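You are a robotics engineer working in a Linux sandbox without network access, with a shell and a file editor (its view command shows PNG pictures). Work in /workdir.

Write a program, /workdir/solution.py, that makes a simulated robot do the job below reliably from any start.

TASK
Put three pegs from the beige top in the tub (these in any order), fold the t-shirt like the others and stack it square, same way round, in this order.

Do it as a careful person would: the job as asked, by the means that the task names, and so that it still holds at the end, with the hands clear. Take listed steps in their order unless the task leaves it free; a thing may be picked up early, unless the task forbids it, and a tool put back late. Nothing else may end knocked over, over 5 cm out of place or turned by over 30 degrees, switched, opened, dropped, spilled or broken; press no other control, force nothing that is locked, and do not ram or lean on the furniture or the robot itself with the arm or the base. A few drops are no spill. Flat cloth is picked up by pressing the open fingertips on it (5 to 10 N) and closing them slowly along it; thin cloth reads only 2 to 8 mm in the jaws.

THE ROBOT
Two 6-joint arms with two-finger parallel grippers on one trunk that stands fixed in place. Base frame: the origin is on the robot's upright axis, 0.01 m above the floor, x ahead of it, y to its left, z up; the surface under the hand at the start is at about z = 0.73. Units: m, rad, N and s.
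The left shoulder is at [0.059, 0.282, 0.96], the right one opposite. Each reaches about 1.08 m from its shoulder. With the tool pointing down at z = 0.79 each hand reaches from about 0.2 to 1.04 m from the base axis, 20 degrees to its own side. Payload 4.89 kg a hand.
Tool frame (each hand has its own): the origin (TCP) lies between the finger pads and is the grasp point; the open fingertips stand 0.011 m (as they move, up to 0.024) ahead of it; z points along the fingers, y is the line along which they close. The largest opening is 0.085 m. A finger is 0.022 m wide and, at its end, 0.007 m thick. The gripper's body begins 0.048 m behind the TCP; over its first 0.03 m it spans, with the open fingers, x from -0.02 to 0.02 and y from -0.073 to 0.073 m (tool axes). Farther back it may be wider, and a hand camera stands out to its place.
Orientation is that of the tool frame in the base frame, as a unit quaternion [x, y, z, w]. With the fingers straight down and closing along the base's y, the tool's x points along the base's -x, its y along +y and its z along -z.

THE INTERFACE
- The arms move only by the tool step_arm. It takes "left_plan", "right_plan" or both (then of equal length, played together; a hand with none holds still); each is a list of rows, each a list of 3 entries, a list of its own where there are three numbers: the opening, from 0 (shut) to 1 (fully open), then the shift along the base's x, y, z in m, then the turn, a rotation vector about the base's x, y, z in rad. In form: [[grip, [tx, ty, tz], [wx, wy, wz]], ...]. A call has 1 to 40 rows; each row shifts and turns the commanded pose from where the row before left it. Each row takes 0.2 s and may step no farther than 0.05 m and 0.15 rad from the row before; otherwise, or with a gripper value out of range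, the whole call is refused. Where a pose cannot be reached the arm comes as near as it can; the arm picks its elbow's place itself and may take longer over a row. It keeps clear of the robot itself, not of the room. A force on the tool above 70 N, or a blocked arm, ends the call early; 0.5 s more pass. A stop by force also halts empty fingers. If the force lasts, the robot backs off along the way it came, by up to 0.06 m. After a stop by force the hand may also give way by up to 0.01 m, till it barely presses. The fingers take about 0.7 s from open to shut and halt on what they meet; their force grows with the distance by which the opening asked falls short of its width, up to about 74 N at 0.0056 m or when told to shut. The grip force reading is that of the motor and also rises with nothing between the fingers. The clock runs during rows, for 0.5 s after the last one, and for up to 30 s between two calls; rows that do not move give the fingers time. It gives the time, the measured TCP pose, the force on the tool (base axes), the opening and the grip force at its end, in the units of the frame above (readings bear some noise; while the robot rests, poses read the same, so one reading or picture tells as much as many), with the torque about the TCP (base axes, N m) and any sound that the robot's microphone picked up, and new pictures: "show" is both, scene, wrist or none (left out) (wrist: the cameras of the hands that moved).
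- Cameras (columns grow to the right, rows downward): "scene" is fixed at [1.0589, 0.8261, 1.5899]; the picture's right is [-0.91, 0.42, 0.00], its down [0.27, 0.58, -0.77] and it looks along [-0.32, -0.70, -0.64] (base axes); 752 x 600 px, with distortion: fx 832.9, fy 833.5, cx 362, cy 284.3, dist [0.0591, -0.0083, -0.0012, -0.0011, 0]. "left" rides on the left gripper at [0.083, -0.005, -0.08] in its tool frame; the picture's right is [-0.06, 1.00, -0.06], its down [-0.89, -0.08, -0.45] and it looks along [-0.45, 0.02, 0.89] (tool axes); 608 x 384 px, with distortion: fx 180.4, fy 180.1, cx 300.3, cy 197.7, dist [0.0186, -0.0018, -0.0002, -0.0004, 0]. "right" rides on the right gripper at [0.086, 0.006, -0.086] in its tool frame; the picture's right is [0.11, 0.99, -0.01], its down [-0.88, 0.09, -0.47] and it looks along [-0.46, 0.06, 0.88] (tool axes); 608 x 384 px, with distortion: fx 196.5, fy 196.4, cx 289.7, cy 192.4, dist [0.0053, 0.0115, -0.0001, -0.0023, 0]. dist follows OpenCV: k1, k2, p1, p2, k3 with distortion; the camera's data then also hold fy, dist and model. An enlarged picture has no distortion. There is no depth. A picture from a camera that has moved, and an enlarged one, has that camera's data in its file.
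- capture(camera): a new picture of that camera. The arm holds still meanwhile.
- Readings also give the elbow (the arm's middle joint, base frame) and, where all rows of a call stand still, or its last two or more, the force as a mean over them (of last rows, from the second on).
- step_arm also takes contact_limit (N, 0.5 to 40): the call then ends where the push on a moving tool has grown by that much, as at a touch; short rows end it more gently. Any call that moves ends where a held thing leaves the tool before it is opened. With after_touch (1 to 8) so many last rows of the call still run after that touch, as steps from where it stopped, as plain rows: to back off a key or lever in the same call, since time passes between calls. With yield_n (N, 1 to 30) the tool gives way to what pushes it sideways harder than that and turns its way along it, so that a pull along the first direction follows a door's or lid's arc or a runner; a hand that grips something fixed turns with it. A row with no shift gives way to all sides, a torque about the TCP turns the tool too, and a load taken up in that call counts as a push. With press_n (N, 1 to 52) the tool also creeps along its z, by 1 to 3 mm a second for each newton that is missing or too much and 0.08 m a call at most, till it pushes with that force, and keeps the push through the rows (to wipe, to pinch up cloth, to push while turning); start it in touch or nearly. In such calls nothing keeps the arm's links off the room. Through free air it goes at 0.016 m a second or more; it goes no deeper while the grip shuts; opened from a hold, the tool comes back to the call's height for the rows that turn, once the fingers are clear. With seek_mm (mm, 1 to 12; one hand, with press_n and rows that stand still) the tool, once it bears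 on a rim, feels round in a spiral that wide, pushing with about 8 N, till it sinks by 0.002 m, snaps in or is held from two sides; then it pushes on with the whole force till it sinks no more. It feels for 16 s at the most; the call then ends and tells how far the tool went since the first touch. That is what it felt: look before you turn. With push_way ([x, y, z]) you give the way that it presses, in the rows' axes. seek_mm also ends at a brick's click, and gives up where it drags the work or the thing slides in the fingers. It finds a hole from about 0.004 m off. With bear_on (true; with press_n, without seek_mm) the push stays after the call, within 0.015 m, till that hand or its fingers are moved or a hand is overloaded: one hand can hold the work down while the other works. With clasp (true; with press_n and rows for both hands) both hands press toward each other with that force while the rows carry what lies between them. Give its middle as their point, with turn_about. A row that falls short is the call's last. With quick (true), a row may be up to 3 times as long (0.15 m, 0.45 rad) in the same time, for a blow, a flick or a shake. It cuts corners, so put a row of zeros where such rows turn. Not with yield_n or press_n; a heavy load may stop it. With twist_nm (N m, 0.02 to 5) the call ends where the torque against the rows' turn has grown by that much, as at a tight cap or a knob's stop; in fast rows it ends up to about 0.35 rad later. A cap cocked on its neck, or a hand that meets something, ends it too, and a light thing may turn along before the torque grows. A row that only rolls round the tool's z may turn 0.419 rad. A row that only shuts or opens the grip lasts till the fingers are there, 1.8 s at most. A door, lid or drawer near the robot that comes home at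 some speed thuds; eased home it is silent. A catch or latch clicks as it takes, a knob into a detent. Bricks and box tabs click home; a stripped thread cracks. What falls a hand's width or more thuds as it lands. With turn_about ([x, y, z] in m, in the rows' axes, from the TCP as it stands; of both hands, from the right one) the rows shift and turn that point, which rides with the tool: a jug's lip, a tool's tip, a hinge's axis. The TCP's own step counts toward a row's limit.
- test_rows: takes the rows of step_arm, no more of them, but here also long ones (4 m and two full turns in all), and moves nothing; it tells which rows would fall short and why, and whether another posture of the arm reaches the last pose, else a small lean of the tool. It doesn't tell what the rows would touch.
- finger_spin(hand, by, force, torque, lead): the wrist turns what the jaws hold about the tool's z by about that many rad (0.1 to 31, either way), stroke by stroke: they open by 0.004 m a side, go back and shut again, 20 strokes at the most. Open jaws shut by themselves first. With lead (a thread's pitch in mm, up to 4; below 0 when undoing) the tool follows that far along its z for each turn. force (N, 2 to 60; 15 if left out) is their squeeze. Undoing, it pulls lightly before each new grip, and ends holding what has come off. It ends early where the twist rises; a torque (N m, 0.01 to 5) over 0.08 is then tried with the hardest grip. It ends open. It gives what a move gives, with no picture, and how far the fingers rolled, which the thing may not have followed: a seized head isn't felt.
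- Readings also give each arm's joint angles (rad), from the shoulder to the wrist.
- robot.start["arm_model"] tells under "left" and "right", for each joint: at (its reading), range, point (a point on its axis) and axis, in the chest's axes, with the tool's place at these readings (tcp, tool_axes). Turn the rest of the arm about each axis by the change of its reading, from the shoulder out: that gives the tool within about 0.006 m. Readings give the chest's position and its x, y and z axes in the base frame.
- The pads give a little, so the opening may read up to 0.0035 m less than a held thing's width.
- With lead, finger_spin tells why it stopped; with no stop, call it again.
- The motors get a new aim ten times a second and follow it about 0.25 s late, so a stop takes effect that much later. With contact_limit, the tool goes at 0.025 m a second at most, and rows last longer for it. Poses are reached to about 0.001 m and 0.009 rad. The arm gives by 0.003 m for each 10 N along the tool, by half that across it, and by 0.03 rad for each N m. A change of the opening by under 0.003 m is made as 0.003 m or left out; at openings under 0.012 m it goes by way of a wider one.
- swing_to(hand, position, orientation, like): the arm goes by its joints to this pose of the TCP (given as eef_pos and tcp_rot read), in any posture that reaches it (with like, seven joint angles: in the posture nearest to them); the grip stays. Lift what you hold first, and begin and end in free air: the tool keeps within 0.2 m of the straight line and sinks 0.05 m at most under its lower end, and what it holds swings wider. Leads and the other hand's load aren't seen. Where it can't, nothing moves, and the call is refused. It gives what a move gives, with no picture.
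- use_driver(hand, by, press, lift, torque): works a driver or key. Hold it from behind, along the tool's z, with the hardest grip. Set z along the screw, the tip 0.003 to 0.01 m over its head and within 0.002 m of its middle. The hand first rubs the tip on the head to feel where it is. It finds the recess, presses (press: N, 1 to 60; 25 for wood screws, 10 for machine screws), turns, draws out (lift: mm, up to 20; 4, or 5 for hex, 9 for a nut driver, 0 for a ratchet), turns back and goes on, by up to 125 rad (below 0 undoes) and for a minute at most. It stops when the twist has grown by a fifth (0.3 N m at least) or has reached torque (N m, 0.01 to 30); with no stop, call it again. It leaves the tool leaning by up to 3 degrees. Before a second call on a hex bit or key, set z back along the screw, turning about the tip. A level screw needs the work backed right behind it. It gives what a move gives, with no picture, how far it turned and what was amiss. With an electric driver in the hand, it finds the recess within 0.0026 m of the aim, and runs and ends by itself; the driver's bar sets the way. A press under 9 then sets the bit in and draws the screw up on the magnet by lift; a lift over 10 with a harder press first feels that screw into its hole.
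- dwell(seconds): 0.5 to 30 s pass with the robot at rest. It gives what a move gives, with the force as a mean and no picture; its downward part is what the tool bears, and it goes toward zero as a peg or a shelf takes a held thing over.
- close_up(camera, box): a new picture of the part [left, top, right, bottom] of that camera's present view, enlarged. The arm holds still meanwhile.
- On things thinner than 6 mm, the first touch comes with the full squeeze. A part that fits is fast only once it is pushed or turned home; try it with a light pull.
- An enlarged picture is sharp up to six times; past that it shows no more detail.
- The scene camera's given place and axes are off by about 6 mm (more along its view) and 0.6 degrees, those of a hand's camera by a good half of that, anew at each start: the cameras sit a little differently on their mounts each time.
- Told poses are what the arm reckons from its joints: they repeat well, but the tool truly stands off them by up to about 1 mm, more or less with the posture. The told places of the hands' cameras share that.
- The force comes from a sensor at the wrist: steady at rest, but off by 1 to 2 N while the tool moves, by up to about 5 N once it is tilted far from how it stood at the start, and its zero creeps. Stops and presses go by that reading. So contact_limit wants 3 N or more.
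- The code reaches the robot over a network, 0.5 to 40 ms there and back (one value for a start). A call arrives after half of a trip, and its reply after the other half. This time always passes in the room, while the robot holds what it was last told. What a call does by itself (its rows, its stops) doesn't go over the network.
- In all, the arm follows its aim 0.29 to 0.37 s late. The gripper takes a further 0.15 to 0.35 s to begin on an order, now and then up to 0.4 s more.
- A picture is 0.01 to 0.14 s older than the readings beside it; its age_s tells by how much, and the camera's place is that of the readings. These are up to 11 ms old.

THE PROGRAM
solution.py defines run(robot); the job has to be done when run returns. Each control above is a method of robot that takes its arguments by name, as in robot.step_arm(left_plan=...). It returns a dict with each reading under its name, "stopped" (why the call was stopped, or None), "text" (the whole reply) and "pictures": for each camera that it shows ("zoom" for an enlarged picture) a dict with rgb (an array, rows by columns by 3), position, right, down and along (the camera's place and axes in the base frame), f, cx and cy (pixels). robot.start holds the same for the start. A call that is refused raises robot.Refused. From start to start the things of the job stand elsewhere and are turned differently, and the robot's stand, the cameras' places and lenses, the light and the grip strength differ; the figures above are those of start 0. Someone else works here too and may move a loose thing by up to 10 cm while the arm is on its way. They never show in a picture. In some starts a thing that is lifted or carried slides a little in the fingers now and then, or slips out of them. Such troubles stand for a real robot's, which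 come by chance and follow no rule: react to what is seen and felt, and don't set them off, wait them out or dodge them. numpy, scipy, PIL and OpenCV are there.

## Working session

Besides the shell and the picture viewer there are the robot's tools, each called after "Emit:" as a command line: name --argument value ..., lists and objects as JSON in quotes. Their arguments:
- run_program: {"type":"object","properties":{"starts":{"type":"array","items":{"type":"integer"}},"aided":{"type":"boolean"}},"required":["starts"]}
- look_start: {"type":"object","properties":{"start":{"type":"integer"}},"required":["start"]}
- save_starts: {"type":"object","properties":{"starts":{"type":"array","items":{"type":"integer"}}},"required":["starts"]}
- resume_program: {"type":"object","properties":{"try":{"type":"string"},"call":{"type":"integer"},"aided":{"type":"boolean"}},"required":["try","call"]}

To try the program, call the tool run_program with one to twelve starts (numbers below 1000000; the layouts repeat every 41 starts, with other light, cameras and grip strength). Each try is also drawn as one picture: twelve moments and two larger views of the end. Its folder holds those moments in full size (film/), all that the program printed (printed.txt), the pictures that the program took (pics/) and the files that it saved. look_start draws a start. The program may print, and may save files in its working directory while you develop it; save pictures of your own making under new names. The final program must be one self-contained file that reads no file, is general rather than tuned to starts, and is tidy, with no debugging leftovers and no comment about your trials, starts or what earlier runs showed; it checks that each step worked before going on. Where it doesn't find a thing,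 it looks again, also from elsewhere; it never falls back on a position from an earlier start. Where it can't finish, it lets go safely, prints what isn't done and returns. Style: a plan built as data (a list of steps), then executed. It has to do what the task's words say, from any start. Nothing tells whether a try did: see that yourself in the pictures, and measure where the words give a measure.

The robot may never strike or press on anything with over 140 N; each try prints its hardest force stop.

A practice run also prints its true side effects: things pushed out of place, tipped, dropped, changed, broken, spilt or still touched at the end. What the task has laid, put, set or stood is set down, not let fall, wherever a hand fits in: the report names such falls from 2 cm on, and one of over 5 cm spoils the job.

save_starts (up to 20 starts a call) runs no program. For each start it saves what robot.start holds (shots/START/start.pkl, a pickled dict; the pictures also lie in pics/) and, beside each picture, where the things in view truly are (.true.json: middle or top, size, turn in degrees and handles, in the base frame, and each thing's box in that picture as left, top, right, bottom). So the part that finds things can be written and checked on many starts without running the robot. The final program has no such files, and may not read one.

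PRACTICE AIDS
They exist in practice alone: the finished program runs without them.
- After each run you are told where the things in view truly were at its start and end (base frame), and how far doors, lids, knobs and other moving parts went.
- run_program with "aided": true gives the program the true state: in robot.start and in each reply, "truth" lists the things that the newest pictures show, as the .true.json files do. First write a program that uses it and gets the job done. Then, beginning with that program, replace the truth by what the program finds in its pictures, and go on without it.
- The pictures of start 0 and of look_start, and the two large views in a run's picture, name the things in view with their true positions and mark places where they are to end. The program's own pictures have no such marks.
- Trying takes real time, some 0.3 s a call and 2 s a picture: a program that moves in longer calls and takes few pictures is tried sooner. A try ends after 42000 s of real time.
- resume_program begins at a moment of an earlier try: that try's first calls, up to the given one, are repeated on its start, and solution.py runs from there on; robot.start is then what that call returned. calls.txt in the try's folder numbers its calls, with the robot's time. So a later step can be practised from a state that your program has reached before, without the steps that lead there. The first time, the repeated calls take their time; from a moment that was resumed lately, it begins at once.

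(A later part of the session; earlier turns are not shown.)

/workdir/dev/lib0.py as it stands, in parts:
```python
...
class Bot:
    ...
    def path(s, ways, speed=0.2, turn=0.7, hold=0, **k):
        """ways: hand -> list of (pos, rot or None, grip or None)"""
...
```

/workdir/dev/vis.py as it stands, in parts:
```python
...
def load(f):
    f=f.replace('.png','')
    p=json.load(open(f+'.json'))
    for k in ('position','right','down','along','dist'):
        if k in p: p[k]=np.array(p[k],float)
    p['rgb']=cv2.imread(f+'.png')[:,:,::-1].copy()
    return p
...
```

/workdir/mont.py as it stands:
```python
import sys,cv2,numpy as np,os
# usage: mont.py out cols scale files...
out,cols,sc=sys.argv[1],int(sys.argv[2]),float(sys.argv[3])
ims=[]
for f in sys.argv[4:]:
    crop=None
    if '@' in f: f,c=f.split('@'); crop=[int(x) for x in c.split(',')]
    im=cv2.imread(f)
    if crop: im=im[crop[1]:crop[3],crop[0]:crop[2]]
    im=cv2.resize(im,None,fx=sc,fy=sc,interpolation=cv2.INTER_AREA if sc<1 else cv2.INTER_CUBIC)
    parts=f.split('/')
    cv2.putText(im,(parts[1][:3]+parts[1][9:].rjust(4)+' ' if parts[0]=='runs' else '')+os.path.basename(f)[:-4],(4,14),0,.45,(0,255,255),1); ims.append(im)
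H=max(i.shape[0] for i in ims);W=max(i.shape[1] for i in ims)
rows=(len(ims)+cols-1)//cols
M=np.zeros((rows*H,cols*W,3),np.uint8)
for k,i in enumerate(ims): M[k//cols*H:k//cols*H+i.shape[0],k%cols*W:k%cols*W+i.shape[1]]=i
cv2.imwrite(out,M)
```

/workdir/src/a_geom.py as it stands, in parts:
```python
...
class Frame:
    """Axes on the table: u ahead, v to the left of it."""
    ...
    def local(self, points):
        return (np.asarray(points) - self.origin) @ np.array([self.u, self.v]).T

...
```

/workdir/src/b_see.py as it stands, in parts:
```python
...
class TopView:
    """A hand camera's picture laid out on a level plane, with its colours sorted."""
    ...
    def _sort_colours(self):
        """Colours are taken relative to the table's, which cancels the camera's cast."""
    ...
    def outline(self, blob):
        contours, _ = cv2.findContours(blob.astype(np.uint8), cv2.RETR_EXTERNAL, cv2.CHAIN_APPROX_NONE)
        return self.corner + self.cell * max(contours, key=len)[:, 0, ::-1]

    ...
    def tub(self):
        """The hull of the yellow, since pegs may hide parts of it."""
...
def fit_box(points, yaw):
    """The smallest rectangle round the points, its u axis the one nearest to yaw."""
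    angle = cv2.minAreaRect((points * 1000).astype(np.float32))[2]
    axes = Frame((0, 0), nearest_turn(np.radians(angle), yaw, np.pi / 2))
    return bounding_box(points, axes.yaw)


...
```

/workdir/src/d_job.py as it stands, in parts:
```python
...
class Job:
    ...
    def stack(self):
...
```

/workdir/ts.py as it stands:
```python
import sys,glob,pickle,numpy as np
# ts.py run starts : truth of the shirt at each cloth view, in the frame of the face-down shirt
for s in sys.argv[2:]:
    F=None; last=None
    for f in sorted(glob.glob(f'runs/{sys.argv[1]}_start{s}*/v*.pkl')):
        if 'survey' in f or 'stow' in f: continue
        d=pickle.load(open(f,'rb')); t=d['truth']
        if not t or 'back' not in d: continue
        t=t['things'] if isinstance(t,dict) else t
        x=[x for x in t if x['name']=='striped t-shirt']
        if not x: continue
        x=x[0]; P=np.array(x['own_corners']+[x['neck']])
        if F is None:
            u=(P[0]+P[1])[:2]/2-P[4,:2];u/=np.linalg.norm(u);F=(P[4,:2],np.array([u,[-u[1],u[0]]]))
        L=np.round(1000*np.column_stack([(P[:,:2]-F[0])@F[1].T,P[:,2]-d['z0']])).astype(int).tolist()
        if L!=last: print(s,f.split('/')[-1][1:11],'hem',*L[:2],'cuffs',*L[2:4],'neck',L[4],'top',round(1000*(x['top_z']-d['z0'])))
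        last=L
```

```bash
cd /workdir; wc -l src/*.py; rm -f pics/m0.png && SKIP=1 MAX=11 python3 sheet.py 008 0.48 0 7 12 13 19 43; python3 ts.py 008 0 12 43 19 7; for s in 0 7 12 13 19 43; do echo == $s; grep -E "lane|cover|strip |planned|packet \(|pinch t.*g0.00|pinch t.*g0.0 |stopped" runs/008_start$s/log.txt | grep -v -E "lay_peg|feel|slide" | sed -E 's/np.float64//g; s/([0-9]\.[0-9]{4})[0-9]+/\1/g; s/ w=[0-9]+//; s/F\[[^]]*\]//g' | cut -c1-200; done
```

```text
  126 src/a_geom.py
  315 src/b_see.py
  134 src/c_arms.py
  456 src/d_job.py
 1031 total
(1536, 1652, 3)
0 102_spread hem [334, 126, 10] [336, -126, 14] cuffs [74, -208, 3] [75, 206, 7] neck [0, 0, 2] top 16
0 118_fold_h hem [276, 99, 7] [332, -20, 8] cuffs [72, 55, 23] [65, -43, 26] neck [-1, -5, 2] top 31
0 125_fold_h hem [130, 87, 7] [177, -35, 8] cuffs [37, 43, 57] [17, -34, 67] neck [-3, -2, 100] top 124
0 128_fold_h hem [197, 106, 8] [232, -38, 9] cuffs [194, 48, 15] [196, -26, 13] neck [201, -1, 42] top 54
0 133_stack. hem [197, 108, 7] [232, -37, 7] cuffs [192, 53, 19] [196, -28, 12] neck [255, 2, 3] top 44
0 140_stack. hem [6, 130, 6] [40, -16, 7] cuffs [0, 76, 15] [4, -6, 11] neck [64, 23, 2] top 34
0 157_stack. hem [188, -283, 36] [169, -378, 40] cuffs [166, -327, 57] [139, -412, 58] neck [204, -399, 41] top 79
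12 104_spread hem [334, 127, 10] [336, -127, 12] cuffs [73, -207, 5] [54, 116, 15] neck [0, 0, 2] top 23
12 111_spread hem [333, 130, 10] [336, -127, 12] cuffs [73, -207, 5] [71, 206, 4] neck [0, 0, 2] top 16
12 128_fold_h hem [279, 123, 6] [332, -37, 8] cuffs [77, 34, 23] [70, -64, 10] neck [-1, -4, 2] top 29
12 135_fold_h hem [150, 107, 6] [190, -57, 11] cuffs [34, 23, 74] [10, -66, 94] neck [-4, -4, 131] top 150
12 138_fold_h hem [188, 113, 6] [197, -60, 11] cuffs [188, 7, 5] [182, -60, 17] neck [203, -6, 34] top 50
12 143_stack. hem [188, 113, 7] [196, -67, 13] cuffs [188, 6, 6] [181, -68, 18] neck [245, -19, 2] top 38
12 150_stack. hem [14, 143, 8] [20, -38, 13] cuffs [13, 37, 6] [7, -39, 17] neck [69, 12, 2] top 31
12 167_stack. hem [201, -317, 30] [294, -428, 47] cuffs [243, -376, 53] [277, -451, 57] neck [294, -382, 37] top 83
43 096_spread hem [337, 126, 14] [328, -126, 16] cuffs [71, -209, 4] [76, 208, 5] neck [0, 0, 3] top 16
43 112_fold_h hem [323, -36, 13] [323, -20, 18] cuffs [60, 30, 21] [60, -73, 15] neck [-2, -1, 3] top 30
43 126_fold_h hem [324, -39, 13] [324, -24, 22] cuffs [63, 27, 21] [62, -74, 15] neck [0, -3, 3] top 31
43 133_fold_h hem [177, -40, 12] [176, -25, 22] cuffs [47, 20, 107] [13, -71, 108] neck [4, -3, 130] top 153
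43 136_fold_h hem [191, -42, 6] [198, -31, 8] cuffs [218, 27, 19] [206, -64, 8] neck [208, -4, 38] top 53
43 141_stack. hem [190, -42, 7] [198, -31, 9] cuffs [217, 30, 13] [208, -66, 12] neck [261, 0, 12] top 38
43 148_stack. hem [21, -40, 6] [28, -28, 10] cuffs [46, 33, 13] [38, -64, 13] neck [91, 2, 12] top 34
43 165_stack. hem [89, -356, 45] [99, -341, 50] cuffs [132, -298, 47] [100, -388, 52] neck [166, -336, 44] top 75
19 094_spread hem [333, 127, 15] [337, -127, 12] cuffs [74, -209, 2] [76, 208, 3] neck [0, 0, 1] top 16
19 123_fold_h hem [255, 82, 5] [323, -10, 11] cuffs [64, 34, 25] [54, -58, 19] neck [-6, -16, 0] top 31
7 092_spread hem [331, 122, 12] [314, -122, 17] cuffs [41, -139, 14] [44, 117, 11] neck [0, 0, -16] top 23
7 097_spread hem [331, 123, 11] [322, -129, 15] cuffs [41, -139, 14] [44, 117, 11] neck [0, 0, -16] top 23
7 114_spread hem [327, 129, 11] [321, -124, 15] cuffs [62, -206, 4] [62, 201, 10] neck [-1, 2, -14] top 17
7 130_fold_h hem [259, 111, 11] [269, -124, 14] cuffs [33, 27, 25] [50, 2, 18] neck [0, -3, -17] top 31
== 0
[92] turn_over/pinch t=143.8 | l [0.6801, -0.0456, 0.7561]  g0.002 74.0 | r [0.7097, -0.2725, 0.7569]  g0.0023 73.4 
lane 0.0620 0.0219
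cover [0.92 0.99] margin 0.0371
[104] fold_side/pinch t=173.7 | r [0.8163, 0.0835, 0.7572]  g0.0036 10.1 
[111] fold_side/pinch t=186.4 | r [0.8311, -0.2669, 0.7569]  g0.0017 25.5 
strip [0.008 0.364] [-0.071  0.063] [-0.072  0.058] [-0.067  0.08 ]
[121] fold_half/pinch t=209.7 | l [0.7043, -0.0389, 0.7578]  g0.004 19.2 | r [0.7101, -0.1533, 0.7593]  g0.0026 73.0 
hem planned 0.2098 neck planned 0.2268
packet ((0.1809), (0.1794)) [0.1473 0.0819]
packet ((0.1748), (0.1811)) [-0.0392  0.0987]
== 7
[82] turn_over/pinch t=140.8 | l [0.6417, -0.2017, 0.7598]  g0.0019 57.5 | r [0.6048, -0.4266, 0.7599]  g0.0025 57.8 
lane 0.0706 0.0120
cover [0. 0.] margin -0.0435
cover [0. 0.] margin -0.0438
cover [0. 0.] margin -0.0435
cover [0.83 0.93] margin -0.0473
[116] fold_side/pinch t=221.1 | r [0.7217, -0.0986, 0.7602]  g0.0028 57.4 
[123] fold_side/pinch t=233.8 | r [0.6387, -0.4355, 0.7602]  g0.0015 57.2 
strip [0.029 0.339] [-0.087  0.071] [-0.067  0.049] [-0.048  0.052]
[133] fold_half/pinch t=259.5 | l [0.5814, -0.1819, 0.7381]  g0.0 45.0 | r [0.5536, -0.2934, 0.7446]  g0.0 42.3 
[134] fold_half/pinch t=260.6 | l [0.5799, -0.1816, 0.7888]  g0.0 45.1 | r [0.554, -0.2944, 0.7877]  g0.0 42.0 
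[137] fold_half/pinch t=267.3 | l [0.5818, -0.1834, 0.7275]  g0.0 42.1 | r [0.5532, -0.2937, 0.7392]  g0.0 44.3 
[138] fold_half/pinch t=268.4 | l [0.58, -0.1818, 0.7875]  g0.0 42.4 | r [0.5527, -0.2936, 0.7875]  g0.0 44.5 
[141] fold_half/pinch t=275.5 | l [0.5812, -0.1831, 0.7168]  g0.0 44.3 | r [0.5536, -0.2932, 0.7323]  g0.0 46.5 
[142] fold_half/pinch t=276.6 | l [0.5808, -0.1815, 0.7868]  g0.0 44.7 | r [0.5525, -0.2941, 0.7884]  g0.0 46.2 
== 12
[94] turn_over/pinch t=180.2 | l [0.6679, -0.0859, 0.7633]  g0.0026 78.3 | r [0.6653, -0.3142, 0.7641]  g0.0023 77.8 
lane 0.0632 -0.0416
cover [0.   0.97] margin 0.0359
cover [0.89 0.98] margin 0.0355
[114] fold_side/pinch t=239.8 | r [0.8304, 0.0409, 0.7638]  g0.0026 14.8 
[121] fold_side/pinch t=252.4 | r [0.771, -0.3037, 0.7639]  g0.0017 77.5 
strip [0.009 0.363] [-0.088  0.062] [-0.082  0.059] [-0.077  0.079]
[131] fold_half/pinch t=275.4 | l [0.6953, -0.0525, 0.7652]  g0.0017 77.6 | r [0.6768, -0.1649, 0.7656]  g0.002 77.7 
hem planned 0.2114 neck planned 0.2284
packet ((0.1747), (0.2048)) [0.1316 0.1045]
packet ((0.1732), (0.2065)) [-0.0382  0.1499]
[159] stack t=328.8 | r [0.8745, -0.5413, 0.8765]  g0.0063 61.7 stopped in row 6 (right hand): the arm was blocked (forearm on something outside); the commanded pose is now the measured one
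== 13
[88] turn_over/pinch t=148.3 | l [0.6563, -0.1188, 0.7639]  g0.0031 27.1 | r [0.646, -0.3482, 0.764]  g0.0031 26.4 
lane 0.0688 0.0781
cover [0. 0.] margin 0.0115
[103] spread_sleeves/sweep/reach_down t=183.0 | l [0.7401, 0.0745, 0.875]  g0.0353 0.1 stopped in row 3 (left hand): the force on the tool passed its limit at 84 N (the readings are from after the sto
cover [nan nan] margin -0.5545
cover [nan nan] margin 0.1744
== 19
[84] turn_over/pinch t=146.0 | l [0.6713, -0.0973, 0.7603]  g0.0044 7.0 | r [0.6661, -0.3263, 0.7608]  g0.0044 4.5 
lane 0.0757 -0.0464
cover [0.98 0.99] margin 0.0231
[97] fold_side/pinch t=183.7 | r [0.8217, 0.0382, 0.7694]  g0.0 36.0 
[98] fold_side/pinch t=184.5 | r [0.8195, 0.0382, 0.782]  g0.0 37.1 stopped in row 1 (right hand): the held thing left the tool; the commanded pose is now the measured one
[101] fold_side/pinch t=190.6 | r [0.8229, 0.0392, 0.7688]  g0.0 34.1 
[102] fold_side/pinch t=191.6 | r [0.8199, 0.0369, 0.781]  g0.0 33.5 
[105] fold_side/pinch t=198.1 | r [0.8228, 0.0392, 0.7624]  g0.0037 8.4 
[112] fold_side/pinch t=211.1 | r [0.7642, -0.3123, 0.7608]  g0.0 33.5 
[113] fold_side/pinch t=212.0 | r [0.7618, -0.3116, 0.7831]  g0.0 33.3 
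[116] fold_side/pinch t=218.1 | r [0.765, -0.3123, 0.7608]  g0.0016 46.5 
strip [0.    0.357] [-0.088  0.042] [-0.078  0.04 ] [-0.066  0.058]
[130] fold_half/pinch t=242.6 | l [0.6866, -0.0612, 0.7588]  g0.0 0.1 | r [0.6689, -0.1754, 0.7637]  g0.0021 45.8 
[132] fold_half/pinch t=243.5 | l [0.6866, -0.0597, 0.7857]  g0.0 0.1 
[135] fold_half/pinch t=250.0 | l [0.6869, -0.0618, 0.7586]  g0.0 36.7 
[136] fold_half/pinch t=250.8 | l [0.6863, -0.0616, 0.7842]  g0.0 36.5 
[139] fold_half/pinch t=257.8 | l [0.6864, -0.0614, 0.7586]  g0.0 36.5 
[140] fold_half/pinch t=259.1 | l [0.6864, -0.0611, 0.7836]  g0.0 36.3 stopped in row 1 (left hand): the held thing left the tool; the commanded pose is now the measured one
== 43
[86] turn_over/pinch t=137.9 | l [0.6652, 0.0184, 0.7656]  g0.0029 51.4 | r [0.7102, -0.206, 0.766]  g0.0029 25.5 
lane 0.0299 0.0248
cover [0.96 0.96] margin 0.0318
[98] fold_side/pinch t=167.6 | r [0.781, 0.1415, 0.7667]  g0.0023 52.1 
[105] fold_side/pinch t=180.2 | r [0.8378, -0.2076, 0.7655]  g0.0016 51.8 
strip [0.007 0.36 ] [-0.088  0.064] [-0.075  0.055] [-0.065  0.048]
strip [0.009 0.36 ] [-0.091  0.062] [-0.079  0.053] [-0.07   0.043]
[129] fold_half/pinch t=227.1 | l [0.686, 0.0069, 0.7678]  g0.0032 52.0 | r [0.7039, -0.1054, 0.7681]  g0.0056 5.9 
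hem planned 0.2151 neck planned 0.2321
packet ((0.1864), (0.1443)) [0.1231 0.0139]
packet ((0.1750), (0.1438)) [-0.0347  0.0047]
```

View /workdir/pics/m0.png

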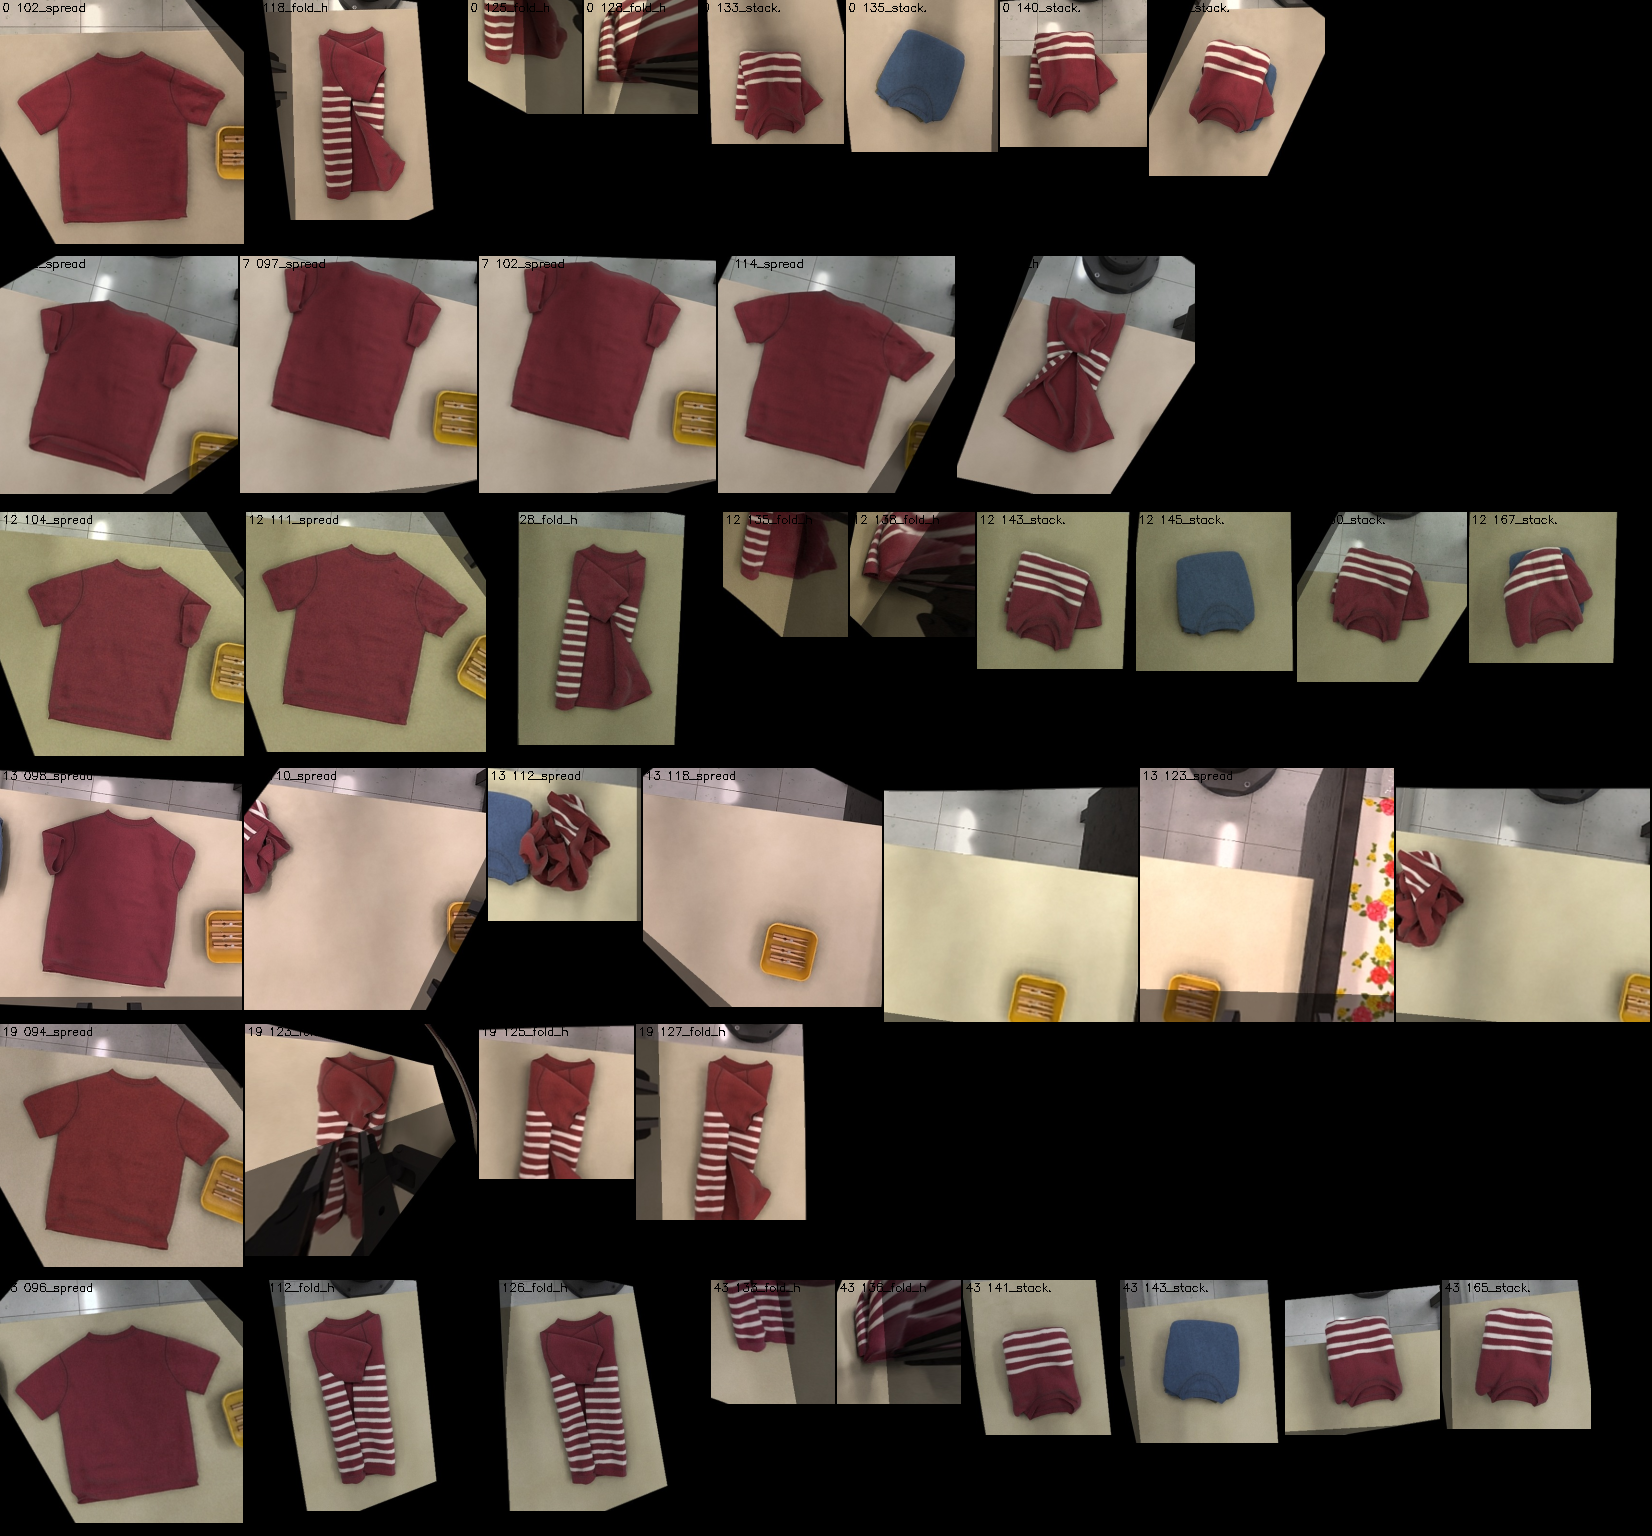

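```bash
cd /workdir && rm -f pics/m0.png; ls runs/008_start43/film | tr '\n' ' '; python3 mont.py pics/m0.png 4 1.15 runs/008_start43/v165_stack.jpg@50,50,430,430 runs/008_start43/v143_stack.jpg@60,60,440,440 runs/008_start0/v102_spread_sleeves.jpg@150,300,530,600 runs/007_start12/v106_spread_sleeves.jpg@150,300,530,600  $(ls runs/008_start84/v*stow_pegs.jpg | tail -2 | sed 's/$/@80,60,460,400/'); grep -v view runs/008_start13/log.txt | sed -n '/^\[97\]/,/^\[108\]/p' | cut -c1-220;  grep -v view runs/008_start7/log.txt | sed -n '/^\[93\]/,/^\[96\]/p' | cut -c1-200; grep -v view runs/008_start12/log.txt | sed -n '/^\[155\]/,/^\[163\]/p' | cut -c1-200; tail -14 runs/008_start84/log.txt | cut -c1-170
```

```text
00_0s.png 01_24s.png 02_50s.png 03_74s.png 04_101s.png 05_127s.png 06_142s.png 07_171s.png 08_206s.png 09_235s.png 10_274s.png 11_294s.png [97] spread_sleeves/look_at_back/find/look t=170.4 w=294 | r [0.7778, -0.1831, 1.1702] F[0.2, 0.0, 0.5] g0.0161 0.1 
cover [0. 0.] margin 0.011549260138751037
[99] spread_sleeves/sweep/reach_down t=173.9 w=297 | r [0.5009, -0.3993, 1.0841] F[0.1, -0.3, 0.5] g0.0161 0.1 
[100] spread_sleeves/sweep/reach_down t=178.7 w=309 | l [0.7396, -0.0779, 0.7666] F[-0.2, 0.2, 0.7] g0.0353 0.3 | r [0.7062, -0.2665, 0.7629] F[0.7, 0.0, 4.6] g0.0353 0.3 
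[101] spread_sleeves/sweep t=180.7 w=331 | l [0.7642, 0.0315, 0.7678] F[-6.9, -32.7, 0.4] g0.0343 0.0 
[102] spread_sleeves/sweep t=181.9 w=342 | l [0.767, 0.0398, 0.8555] F[-9.1, -45.6, -0.9] g0.0348 0.1 | r [0.7066, -0.2602, 0.8513] F[8.5, 45.0, 0.5] g0.0353 0.0 
[103] spread_sleeves/sweep/reach_down t=183.0 w=353 | l [0.7401, 0.0745, 0.875] F[2.5, -1.2, -0.1] g0.0353 0.1 stopped in row 3 (left hand): the force on the tool passed its limit at 84 N (the readings are from after the
[104] spread_sleeves/sweep/reach_down t=186.1 w=363 | r [0.4996, -0.4002, 1.0876] F[0.0, 0.1, 0.3] g0.0353 0.1 
[105] spread_sleeves/sweep/reach_down t=188.7 w=370 | l [0.7324, -0.0872, 0.7633] F[0.1, -0.5, 1.0] g0.0353 0.0 | r [0.7105, -0.2759, 0.769] F[-0.9, -0.5, 8.5] g0.0353 0.4 
[106] spread_sleeves/sweep t=190.7 w=405 | r [0.7017, -0.3999, 0.7682] F[0.4, 2.6, 10.8] g0.036 1.3 
[107] spread_sleeves/sweep t=191.9 w=419 | l [0.7338, -0.0868, 0.8522] F[0.3, 0.5, -0.1] g0.0353 0.1 | r [0.6991, -0.4023, 0.8532] F[0.2, -0.2, 0.7] g0.0353 0.0 
[108] spread_sleeves/look_at_back/find/look t=195.7 w=425 | l [0.4989, 0.4599, 1.0839] F[0.1, -0.1, 0.0] g0.0353 0.0 
[93] spread_sleeves/slide t=165.0 w=296 | r [0.7984, -0.2959, 0.7825] F[0.3, 0.2, 0.4] g0.0701 0.0 
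[94] spread_sleeves/slide t=166.8 w=299 | r [0.798, -0.2953, 0.7567] F[0.3, 0.5, 0.3] g0.0701 0.0 
[95] spread_sleeves/slide t=169.5 w=308 | r [0.8591, -0.3123, 0.8162] F[0.3, 0.3, -0.3] g0.0701 0.1 
[96] spread_sleeves/look_at_back/find/look t=172.0 w=309 | r [0.7818, -0.2792, 1.1715] F[0.2, 0.6, -0.1] g0.0701 0.0 
[155] stack t=322.7 w=789 | r [0.6499, -0.0646, 0.9148] F[1.5, -0.2, 0.0] g0.0063 61.7 
[157] stack t=327.2 w=839 | r [0.8748, -0.5416, 0.9164] F[2.7, 0.1, 0.3] g0.0063 62.0 
[159] stack t=328.8 w=858 | r [0.8745, -0.5413, 0.8765] F[3.1, 0.1, 0.6] g0.0063 61.7 stopped in row 6 (right hand): the arm was blocked (forearm on something outside); the commanded pose is now the m
[161] stack t=331.7 w=902 | r [0.7475, -0.5567, 0.803] F[3.3, 0.1, 0.8] g0.0063 61.7 
[163] stack t=333.6 w=922 | r [0.7471, -0.5563, 0.8124] F[2.6, 0.1, 0.7] g0.0502 0.1 
[72] stow_pegs/take_peg t=120.3 w=99 | l [0.7377, 0.2931, 0.8559] F[0.3, 0.0, -0.7] g0.012 31.8 
[73] stow_pegs/lay_peg t=121.8 w=101 | l [0.8499, 0.236, 0.9306] F[0.2, 0.0, -0.4] g0.012 31.6 
   view v074_stow_pegs left [0.825 0.32  1.021]
[75] stow_pegs/lay_peg t=123.1 w=103 | l [0.8507, 0.2362, 0.8061] F[0.3, 0.0, 0.0] g0.012 31.8 
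[76] stow_pegs/lay_peg t=125.4 w=104 | l [0.85, 0.2363, 0.7722] F[0.2, 0.3, 1.5] g0.012 31.0 
peg over rest 0.0012003682258056037 (np.float64(0.11087036491183533), np.float64(0.11101740833474563))
[77] stow_pegs/lay_peg t=126.7 w=105 | l [0.85, 0.2362, 0.772] F[0.2, -0.5, 2.2] g0.0187 0.7 
[78] stow_pegs/lay_peg t=128.1 w=107 | l [0.8497, 0.2364, 0.8603] F[0.3, -0.2, -0.1] g0.0187 0.1 
[79] stow_pegs/loose_pegs/look t=130.5 w=108 | l [0.7608, 0.1153, 1.1316] F[0.2, -0.2, -0.7] g0.0187 0.0 
   view v080_stow_pegs left [0.756 0.187 1.235]
[81] stow_pegs/loose_pegs/look t=134.4 w=111 | l [0.7732, 0.1574, 1.1891] F[0.5, 0.0, -0.2] g0.0187 0.0 
   view v082_stow_pegs left [0.679 0.177 1.271]
[83]  t=137.9 w=114 | l [0.5003, 0.4596, 1.0827] F[0.2, -0.2, -0.1] g0.0187 0.2 
z 0.74000022999793 table (array([ 0.63141634, -0.08054565]), 0.10471975511965978) pile (array([ 0.80886957, -0.35537396]), -0.09966867063816087, (np.float64(0.17681810887
```

View /workdir/pics/m0.png

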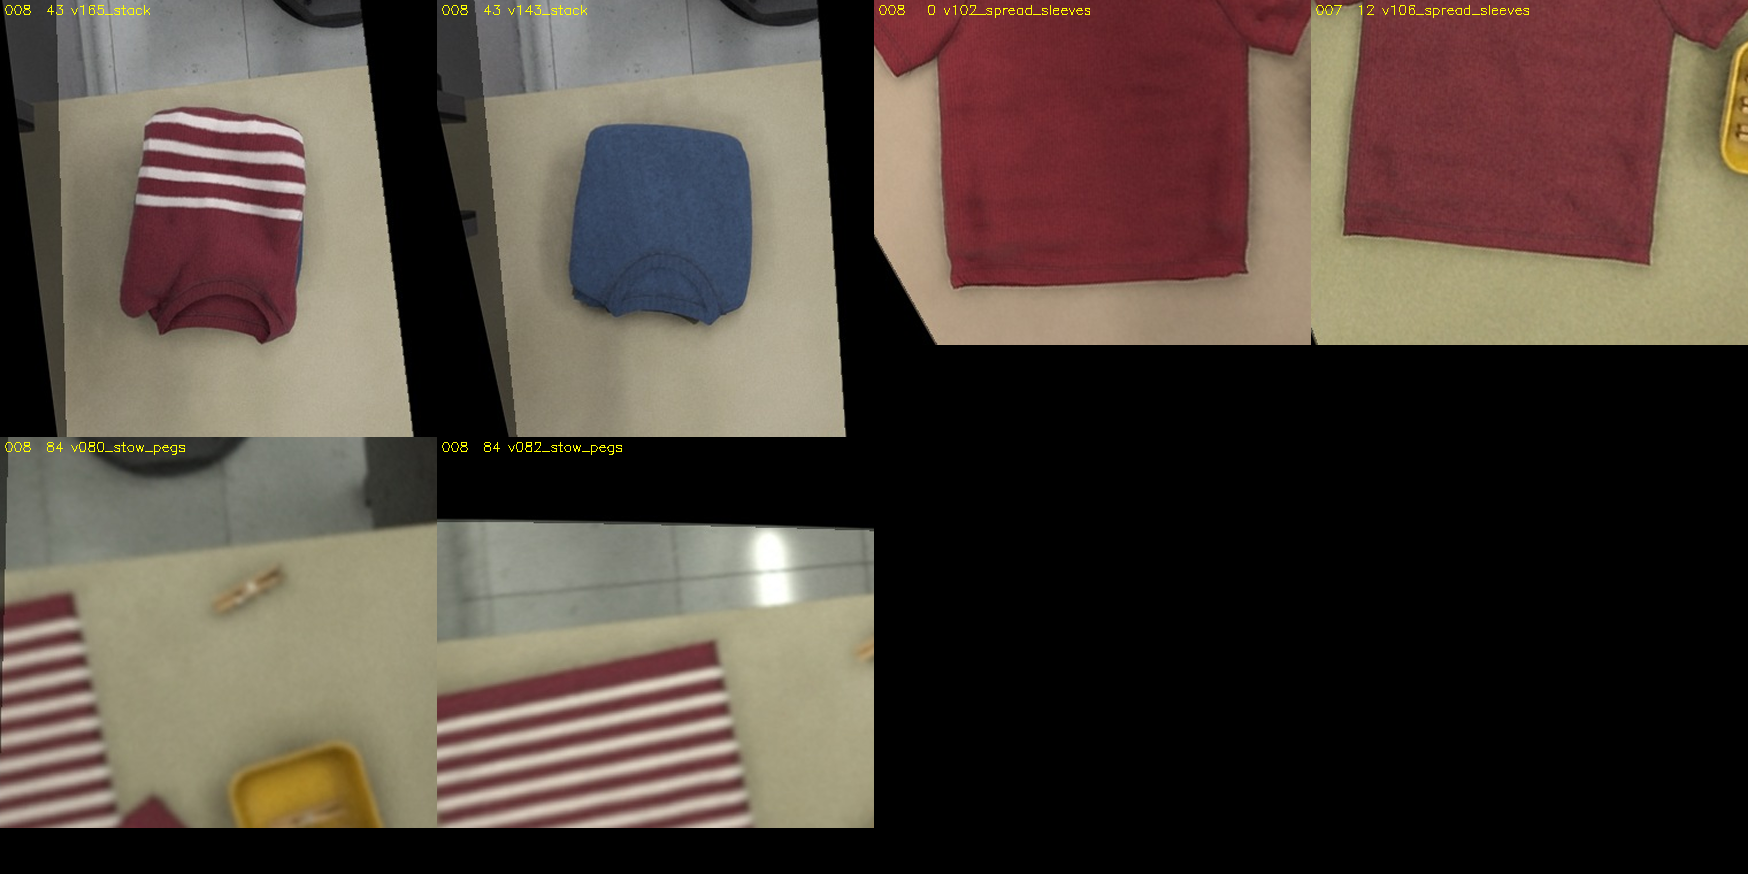

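```bash
cd /workdir && cat > tt.py <<'EOF'
import sys,glob,pickle,numpy as np
for d in sorted(glob.glob(f'runs/{sys.argv[1]}_*')):
    last=None;out=[]
    for f in sorted(glob.glob(d+'/v*.pkl')):
        t=pickle.load(open(f,'rb'))['truth']
        if not t: continue
        t=t['things'] if isinstance(t,dict) else t
        x=[x for x in t if 'tub' in x['name']]
        if x:
            c=np.array((x[0].get('top') or x[0]['centre'])[:2]+[x[0]['yaw']/1000])
            if last is not None and np.abs(c-last).max()>0.0025: out.append((f.split('/')[-1][1:12],np.round(1000*(c-last)).astype(int).tolist()))
            last=c
    if out: print(d,out)
EOF
python3 tt.py 007; python3 tt.py 008; python3 - <<'EOF'
import pickle,glob,numpy as np
for f in sorted(glob.glob('/workdir/runs/008*/log.txt')):
    L=open(f).read().strip().split('\n'); print(f[14:27],L[-1][L[-1].index('err'):])
EOF
grep -E "^\[(8[5-9]|9[0-9])\]" runs/008_start19/log.txt | cut -c1-200
```

```text
runs/007_start13 [('100_spread_', [6, 12, -8]), ('110_spread_', [36, 32, -37])]
runs/007_start19 [('110_fold_ha', [15, 5, -15])]
runs/008_start0 [('066_stow_pe', [4, 0, 0])]
runs/008_start12 [('111_spread_', [23, 33, -20])]
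runs/008_start13 [('118_spread_', [44, 1, -13])]
runs/008_start19 [('123_fold_ha', [-10, 12, -21])]
008_start0/lo err {'left': array([ 2.8, -1.8, -1.2,  0.4,  5.2, -0. ]), 'right': array([ 4.9,  0.4, -2.6,  1. ,  8.9, -9.9])}
008_start12/l err {'left': array([ 4.6,  2.1, -9.2,  3.5,  8.4, -8.1]), 'right': array([-1.2, -0.6,  3.1,  9. , -5.5, -0. ])}
008_start13/l err {'left': array([ 1.2, -1.4,  1.3, -5.4, -5.8,  3.8]), 'right': array([ 3.1, -1.4, -5.9,  7.4,  5.3,  0. ])}
008_start19/l err {'left': array([-2.2,  1.4,  9. ,  2.4,  7.7, -1.3]), 'right': array([ 0.7,  3.3,  4.5,  6.5, -0.6, -1.8])}
008_start43/l err {'left': array([2. , 0.5, 3.5, 0.9, 1.7, 8. ]), 'right': array([-0.6,  0.6, 10.9, -0.2,  2.7, 12.5])}
008_start7/lo err {'left': array([-0.5,  2.3,  1. , -2.5,  3.7,  5.5]), 'right': array([ 3.2, -1.6,  2.5,  2.5,  5.3, -1.6])}
008_start84/l err {'left': array([ 2.4,  1.3, -7.6, -3. , -3.7,  8.4]), 'right': array([0., 0., 0., 0., 0., 0.])}
[86] turn_over t=150.1 w=189 | l [0.5682, -0.0083, 0.9742] F[0.6, 0.3, -0.2] g0.0039 5.6 | r [0.5437, -0.238, 0.9753] F[-0.2, 0.8, -0.9] g0.0023 46.1 
[88] turn_over t=157.2 w=265 | l [0.9656, -0.0462, 0.7705] F[0.2, 1.6, 0.3] g0.0023 46.2 | r [0.9535, -0.2804, 0.7741] F[-0.2, 0.9, -0.7] g0.0023 45.5 
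[90] turn_over/let_go t=158.5 w=279 | l [0.9657, -0.0461, 0.7702] F[0.5, 2.0, 0.0] g0.0163 0.1 | r [0.9534, -0.2804, 0.7738] F[-0.3, 0.1, -0.9] g0.0156 0.1 
[91] turn_over/let_go t=160.1 w=288 | l [0.9974, -0.0477, 0.8269] F[1.2, 1.5, -0.5] g0.0163 0.1 | r [0.9851, -0.2853, 0.8331] F[0.8, 0.8, -0.6] g0.0156 0.1 
[92] spread_sleeves/look_at_back/find/look t=163.8 w=290 | r [0.4993, -0.3986, 1.0831] F[0.5, 0.4, -0.7] g0.0156 0.0 
[93] spread_sleeves/look_at_back/find/look t=170.6 w=294 | l [0.711, -0.073, 1.1937] F[1.7, 1.6, -0.4] g0.0163 0.1 
[95] fold_side/pinch/reach_down t=176.0 w=299 | l [0.4985, 0.4605, 1.0831] F[1.0, -0.1, -0.8] g0.0163 0.1 
[96] fold_side/pinch/reach_down t=180.0 w=303 | r [0.8198, 0.0381, 0.7683] F[0.2, 0.7, 1.8] g0.0304 0.1 
[97] fold_side/pinch t=183.7 w=317 | r [0.8217, 0.0382, 0.7694] F[0.4, 0.8, 6.1] g0.0 36.0 
[98] fold_side/pinch t=184.5 w=321 | r [0.8195, 0.0382, 0.782] F[0.3, 0.3, -1.6] g0.0 37.1 stopped in row 1 (right hand): the held thing left the tool; the commanded pose is now the measured one
[99] fold_side/pinch t=185.9 w=322 | r [0.8195, 0.0382, 0.7818] F[0.5, 0.2, -1.7] g0.0375 0.1 
```

```bash
cd /workdir && cat > /tmp/t_tub.py <<'EOF'
import sys,glob,pickle,numpy as np,cv2
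sys.path.insert(0,'/workdir')
exec(open('/workdir/src/a_geom.py').read()+open('/workdir/src/b_see.py').read())
def load(f):
    d=pickle.load(open(f[:-4]+'.pkl','rb')); v=TopView.__new__(TopView)
    v.rgb=cv2.imread(f)[:,:,::-1].copy(); v.cell=.001; v.corner=d['corner']; v.z=d['z']; v.eye=d['eye']; n=len(v.rgb)
    v.xy=v.corner+v.cell*np.stack(np.indices((n,n)),-1); v.seen=v.rgb.sum(-1)>10
    v.log=np.log(cv2.GaussianBlur(v.rgb.astype(np.float32),(0,0),.8)+4); v.on_table=v.seen&(Frame(*d['table']).local(v.xy)[...,0]>0); v._sort_colours(); return v,d
if __name__=='__main__':
  ims=[]
  for dd in sorted(glob.glob('/workdir/runs/00[678]_*')):
    f=sorted(glob.glob(dd+'/v*stow*.jpg'))[-1]
    v,d=load(f); b=v.tub()
    if b is None: continue
    box=fit_box(v.outline(b),0); c=np.round((box.frame.origin-v.corner)*1000).astype(int)
    if min(c)<70: continue
    sl=np.s_[c[0]-70:c[0]+70,c[1]-70:c[1]+70]
    y=np.percentile(v.cool[b],30)
    w=np.clip((v.cool/y*-1+1),0,1)
    ims.append(np.vstack([v.rgb[sl][:,:,::-1],np.repeat((255*w[sl]).astype(np.uint8)[...,None],3,2)])); print(dd[-11:],round(y,2),np.round(box[1:],3),end='; ')
  cv2.imwrite('/workdir/pics/m0.png',np.hstack(ims[4:16]))
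EOF
rm -f pics/m0.png; python3 /tmp/t_tub.py; cp /tmp/t_tub.py dev/offl.py; grep -E "^\[(11[7-9]|12[0-4])\]" runs/008_start19/log.txt | cut -c1-250
```

```text
006_start13 -1.21 [0.098 0.097]; /006_start2 -0.9 [0.111 0.111]; 006_start43 -1.3 [0.112 0.111]; /006_start7 -1.2 [0.101 0.1  ]; /007_start0 -0.98 [0.1 0.1]; 007_start12 -1.4 [0.112 0.111]; 007_start13 -1.2 [0.098 0.098]; 007_start19 -0.97 [0.112 0.112]; /007_start2 -0.9 [0.111 0.11 ]; 007_start43 -1.29 [0.11 0.11]; /007_start7 -1.17 [0.101 0.1  ]; 007_start84 -1.03 [0.111 0.111]; /008_start0 -1.0 [0.1   0.102]; 008_start12 -1.36 [0.112 0.114]; 008_start13 -1.22 [0.098 0.097]; 008_start19 -0.98 [0.112 0.112]; 008_start43 -1.29 [0.111 0.11 ]; /008_start7 -1.2 [0.101 0.101]; 008_start84 -1.0 [0.111 0.113]; [118] fold_side/arc t=221.7 w=551 | r [0.7791, -0.1017, 0.7766] F[-0.6, -1.6, -1.9] g0.0016 46.0 
[120] fold_side/let_go t=222.8 w=560 | r [0.7786, -0.1019, 0.776] F[-0.4, -2.3, -2.5] g0.0156 0.0 
[121] fold_side/let_go t=223.8 w=566 | r [0.782, -0.0744, 0.7756] F[-0.1, -1.8, -2.8] g0.0156 0.0 
[122] fold_half/look_at_strip/find/look t=224.9 w=567 | r [0.7807, -0.0758, 0.83] F[-0.4, -1.3, -3.3] g0.0156 0.1 
[124] fold_half/look_at_strip/find/look t=227.1 w=569 | r [0.8141, -0.1628, 1.0286] F[-0.2, 0.4, -1.2] g0.0156 0.1 
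```

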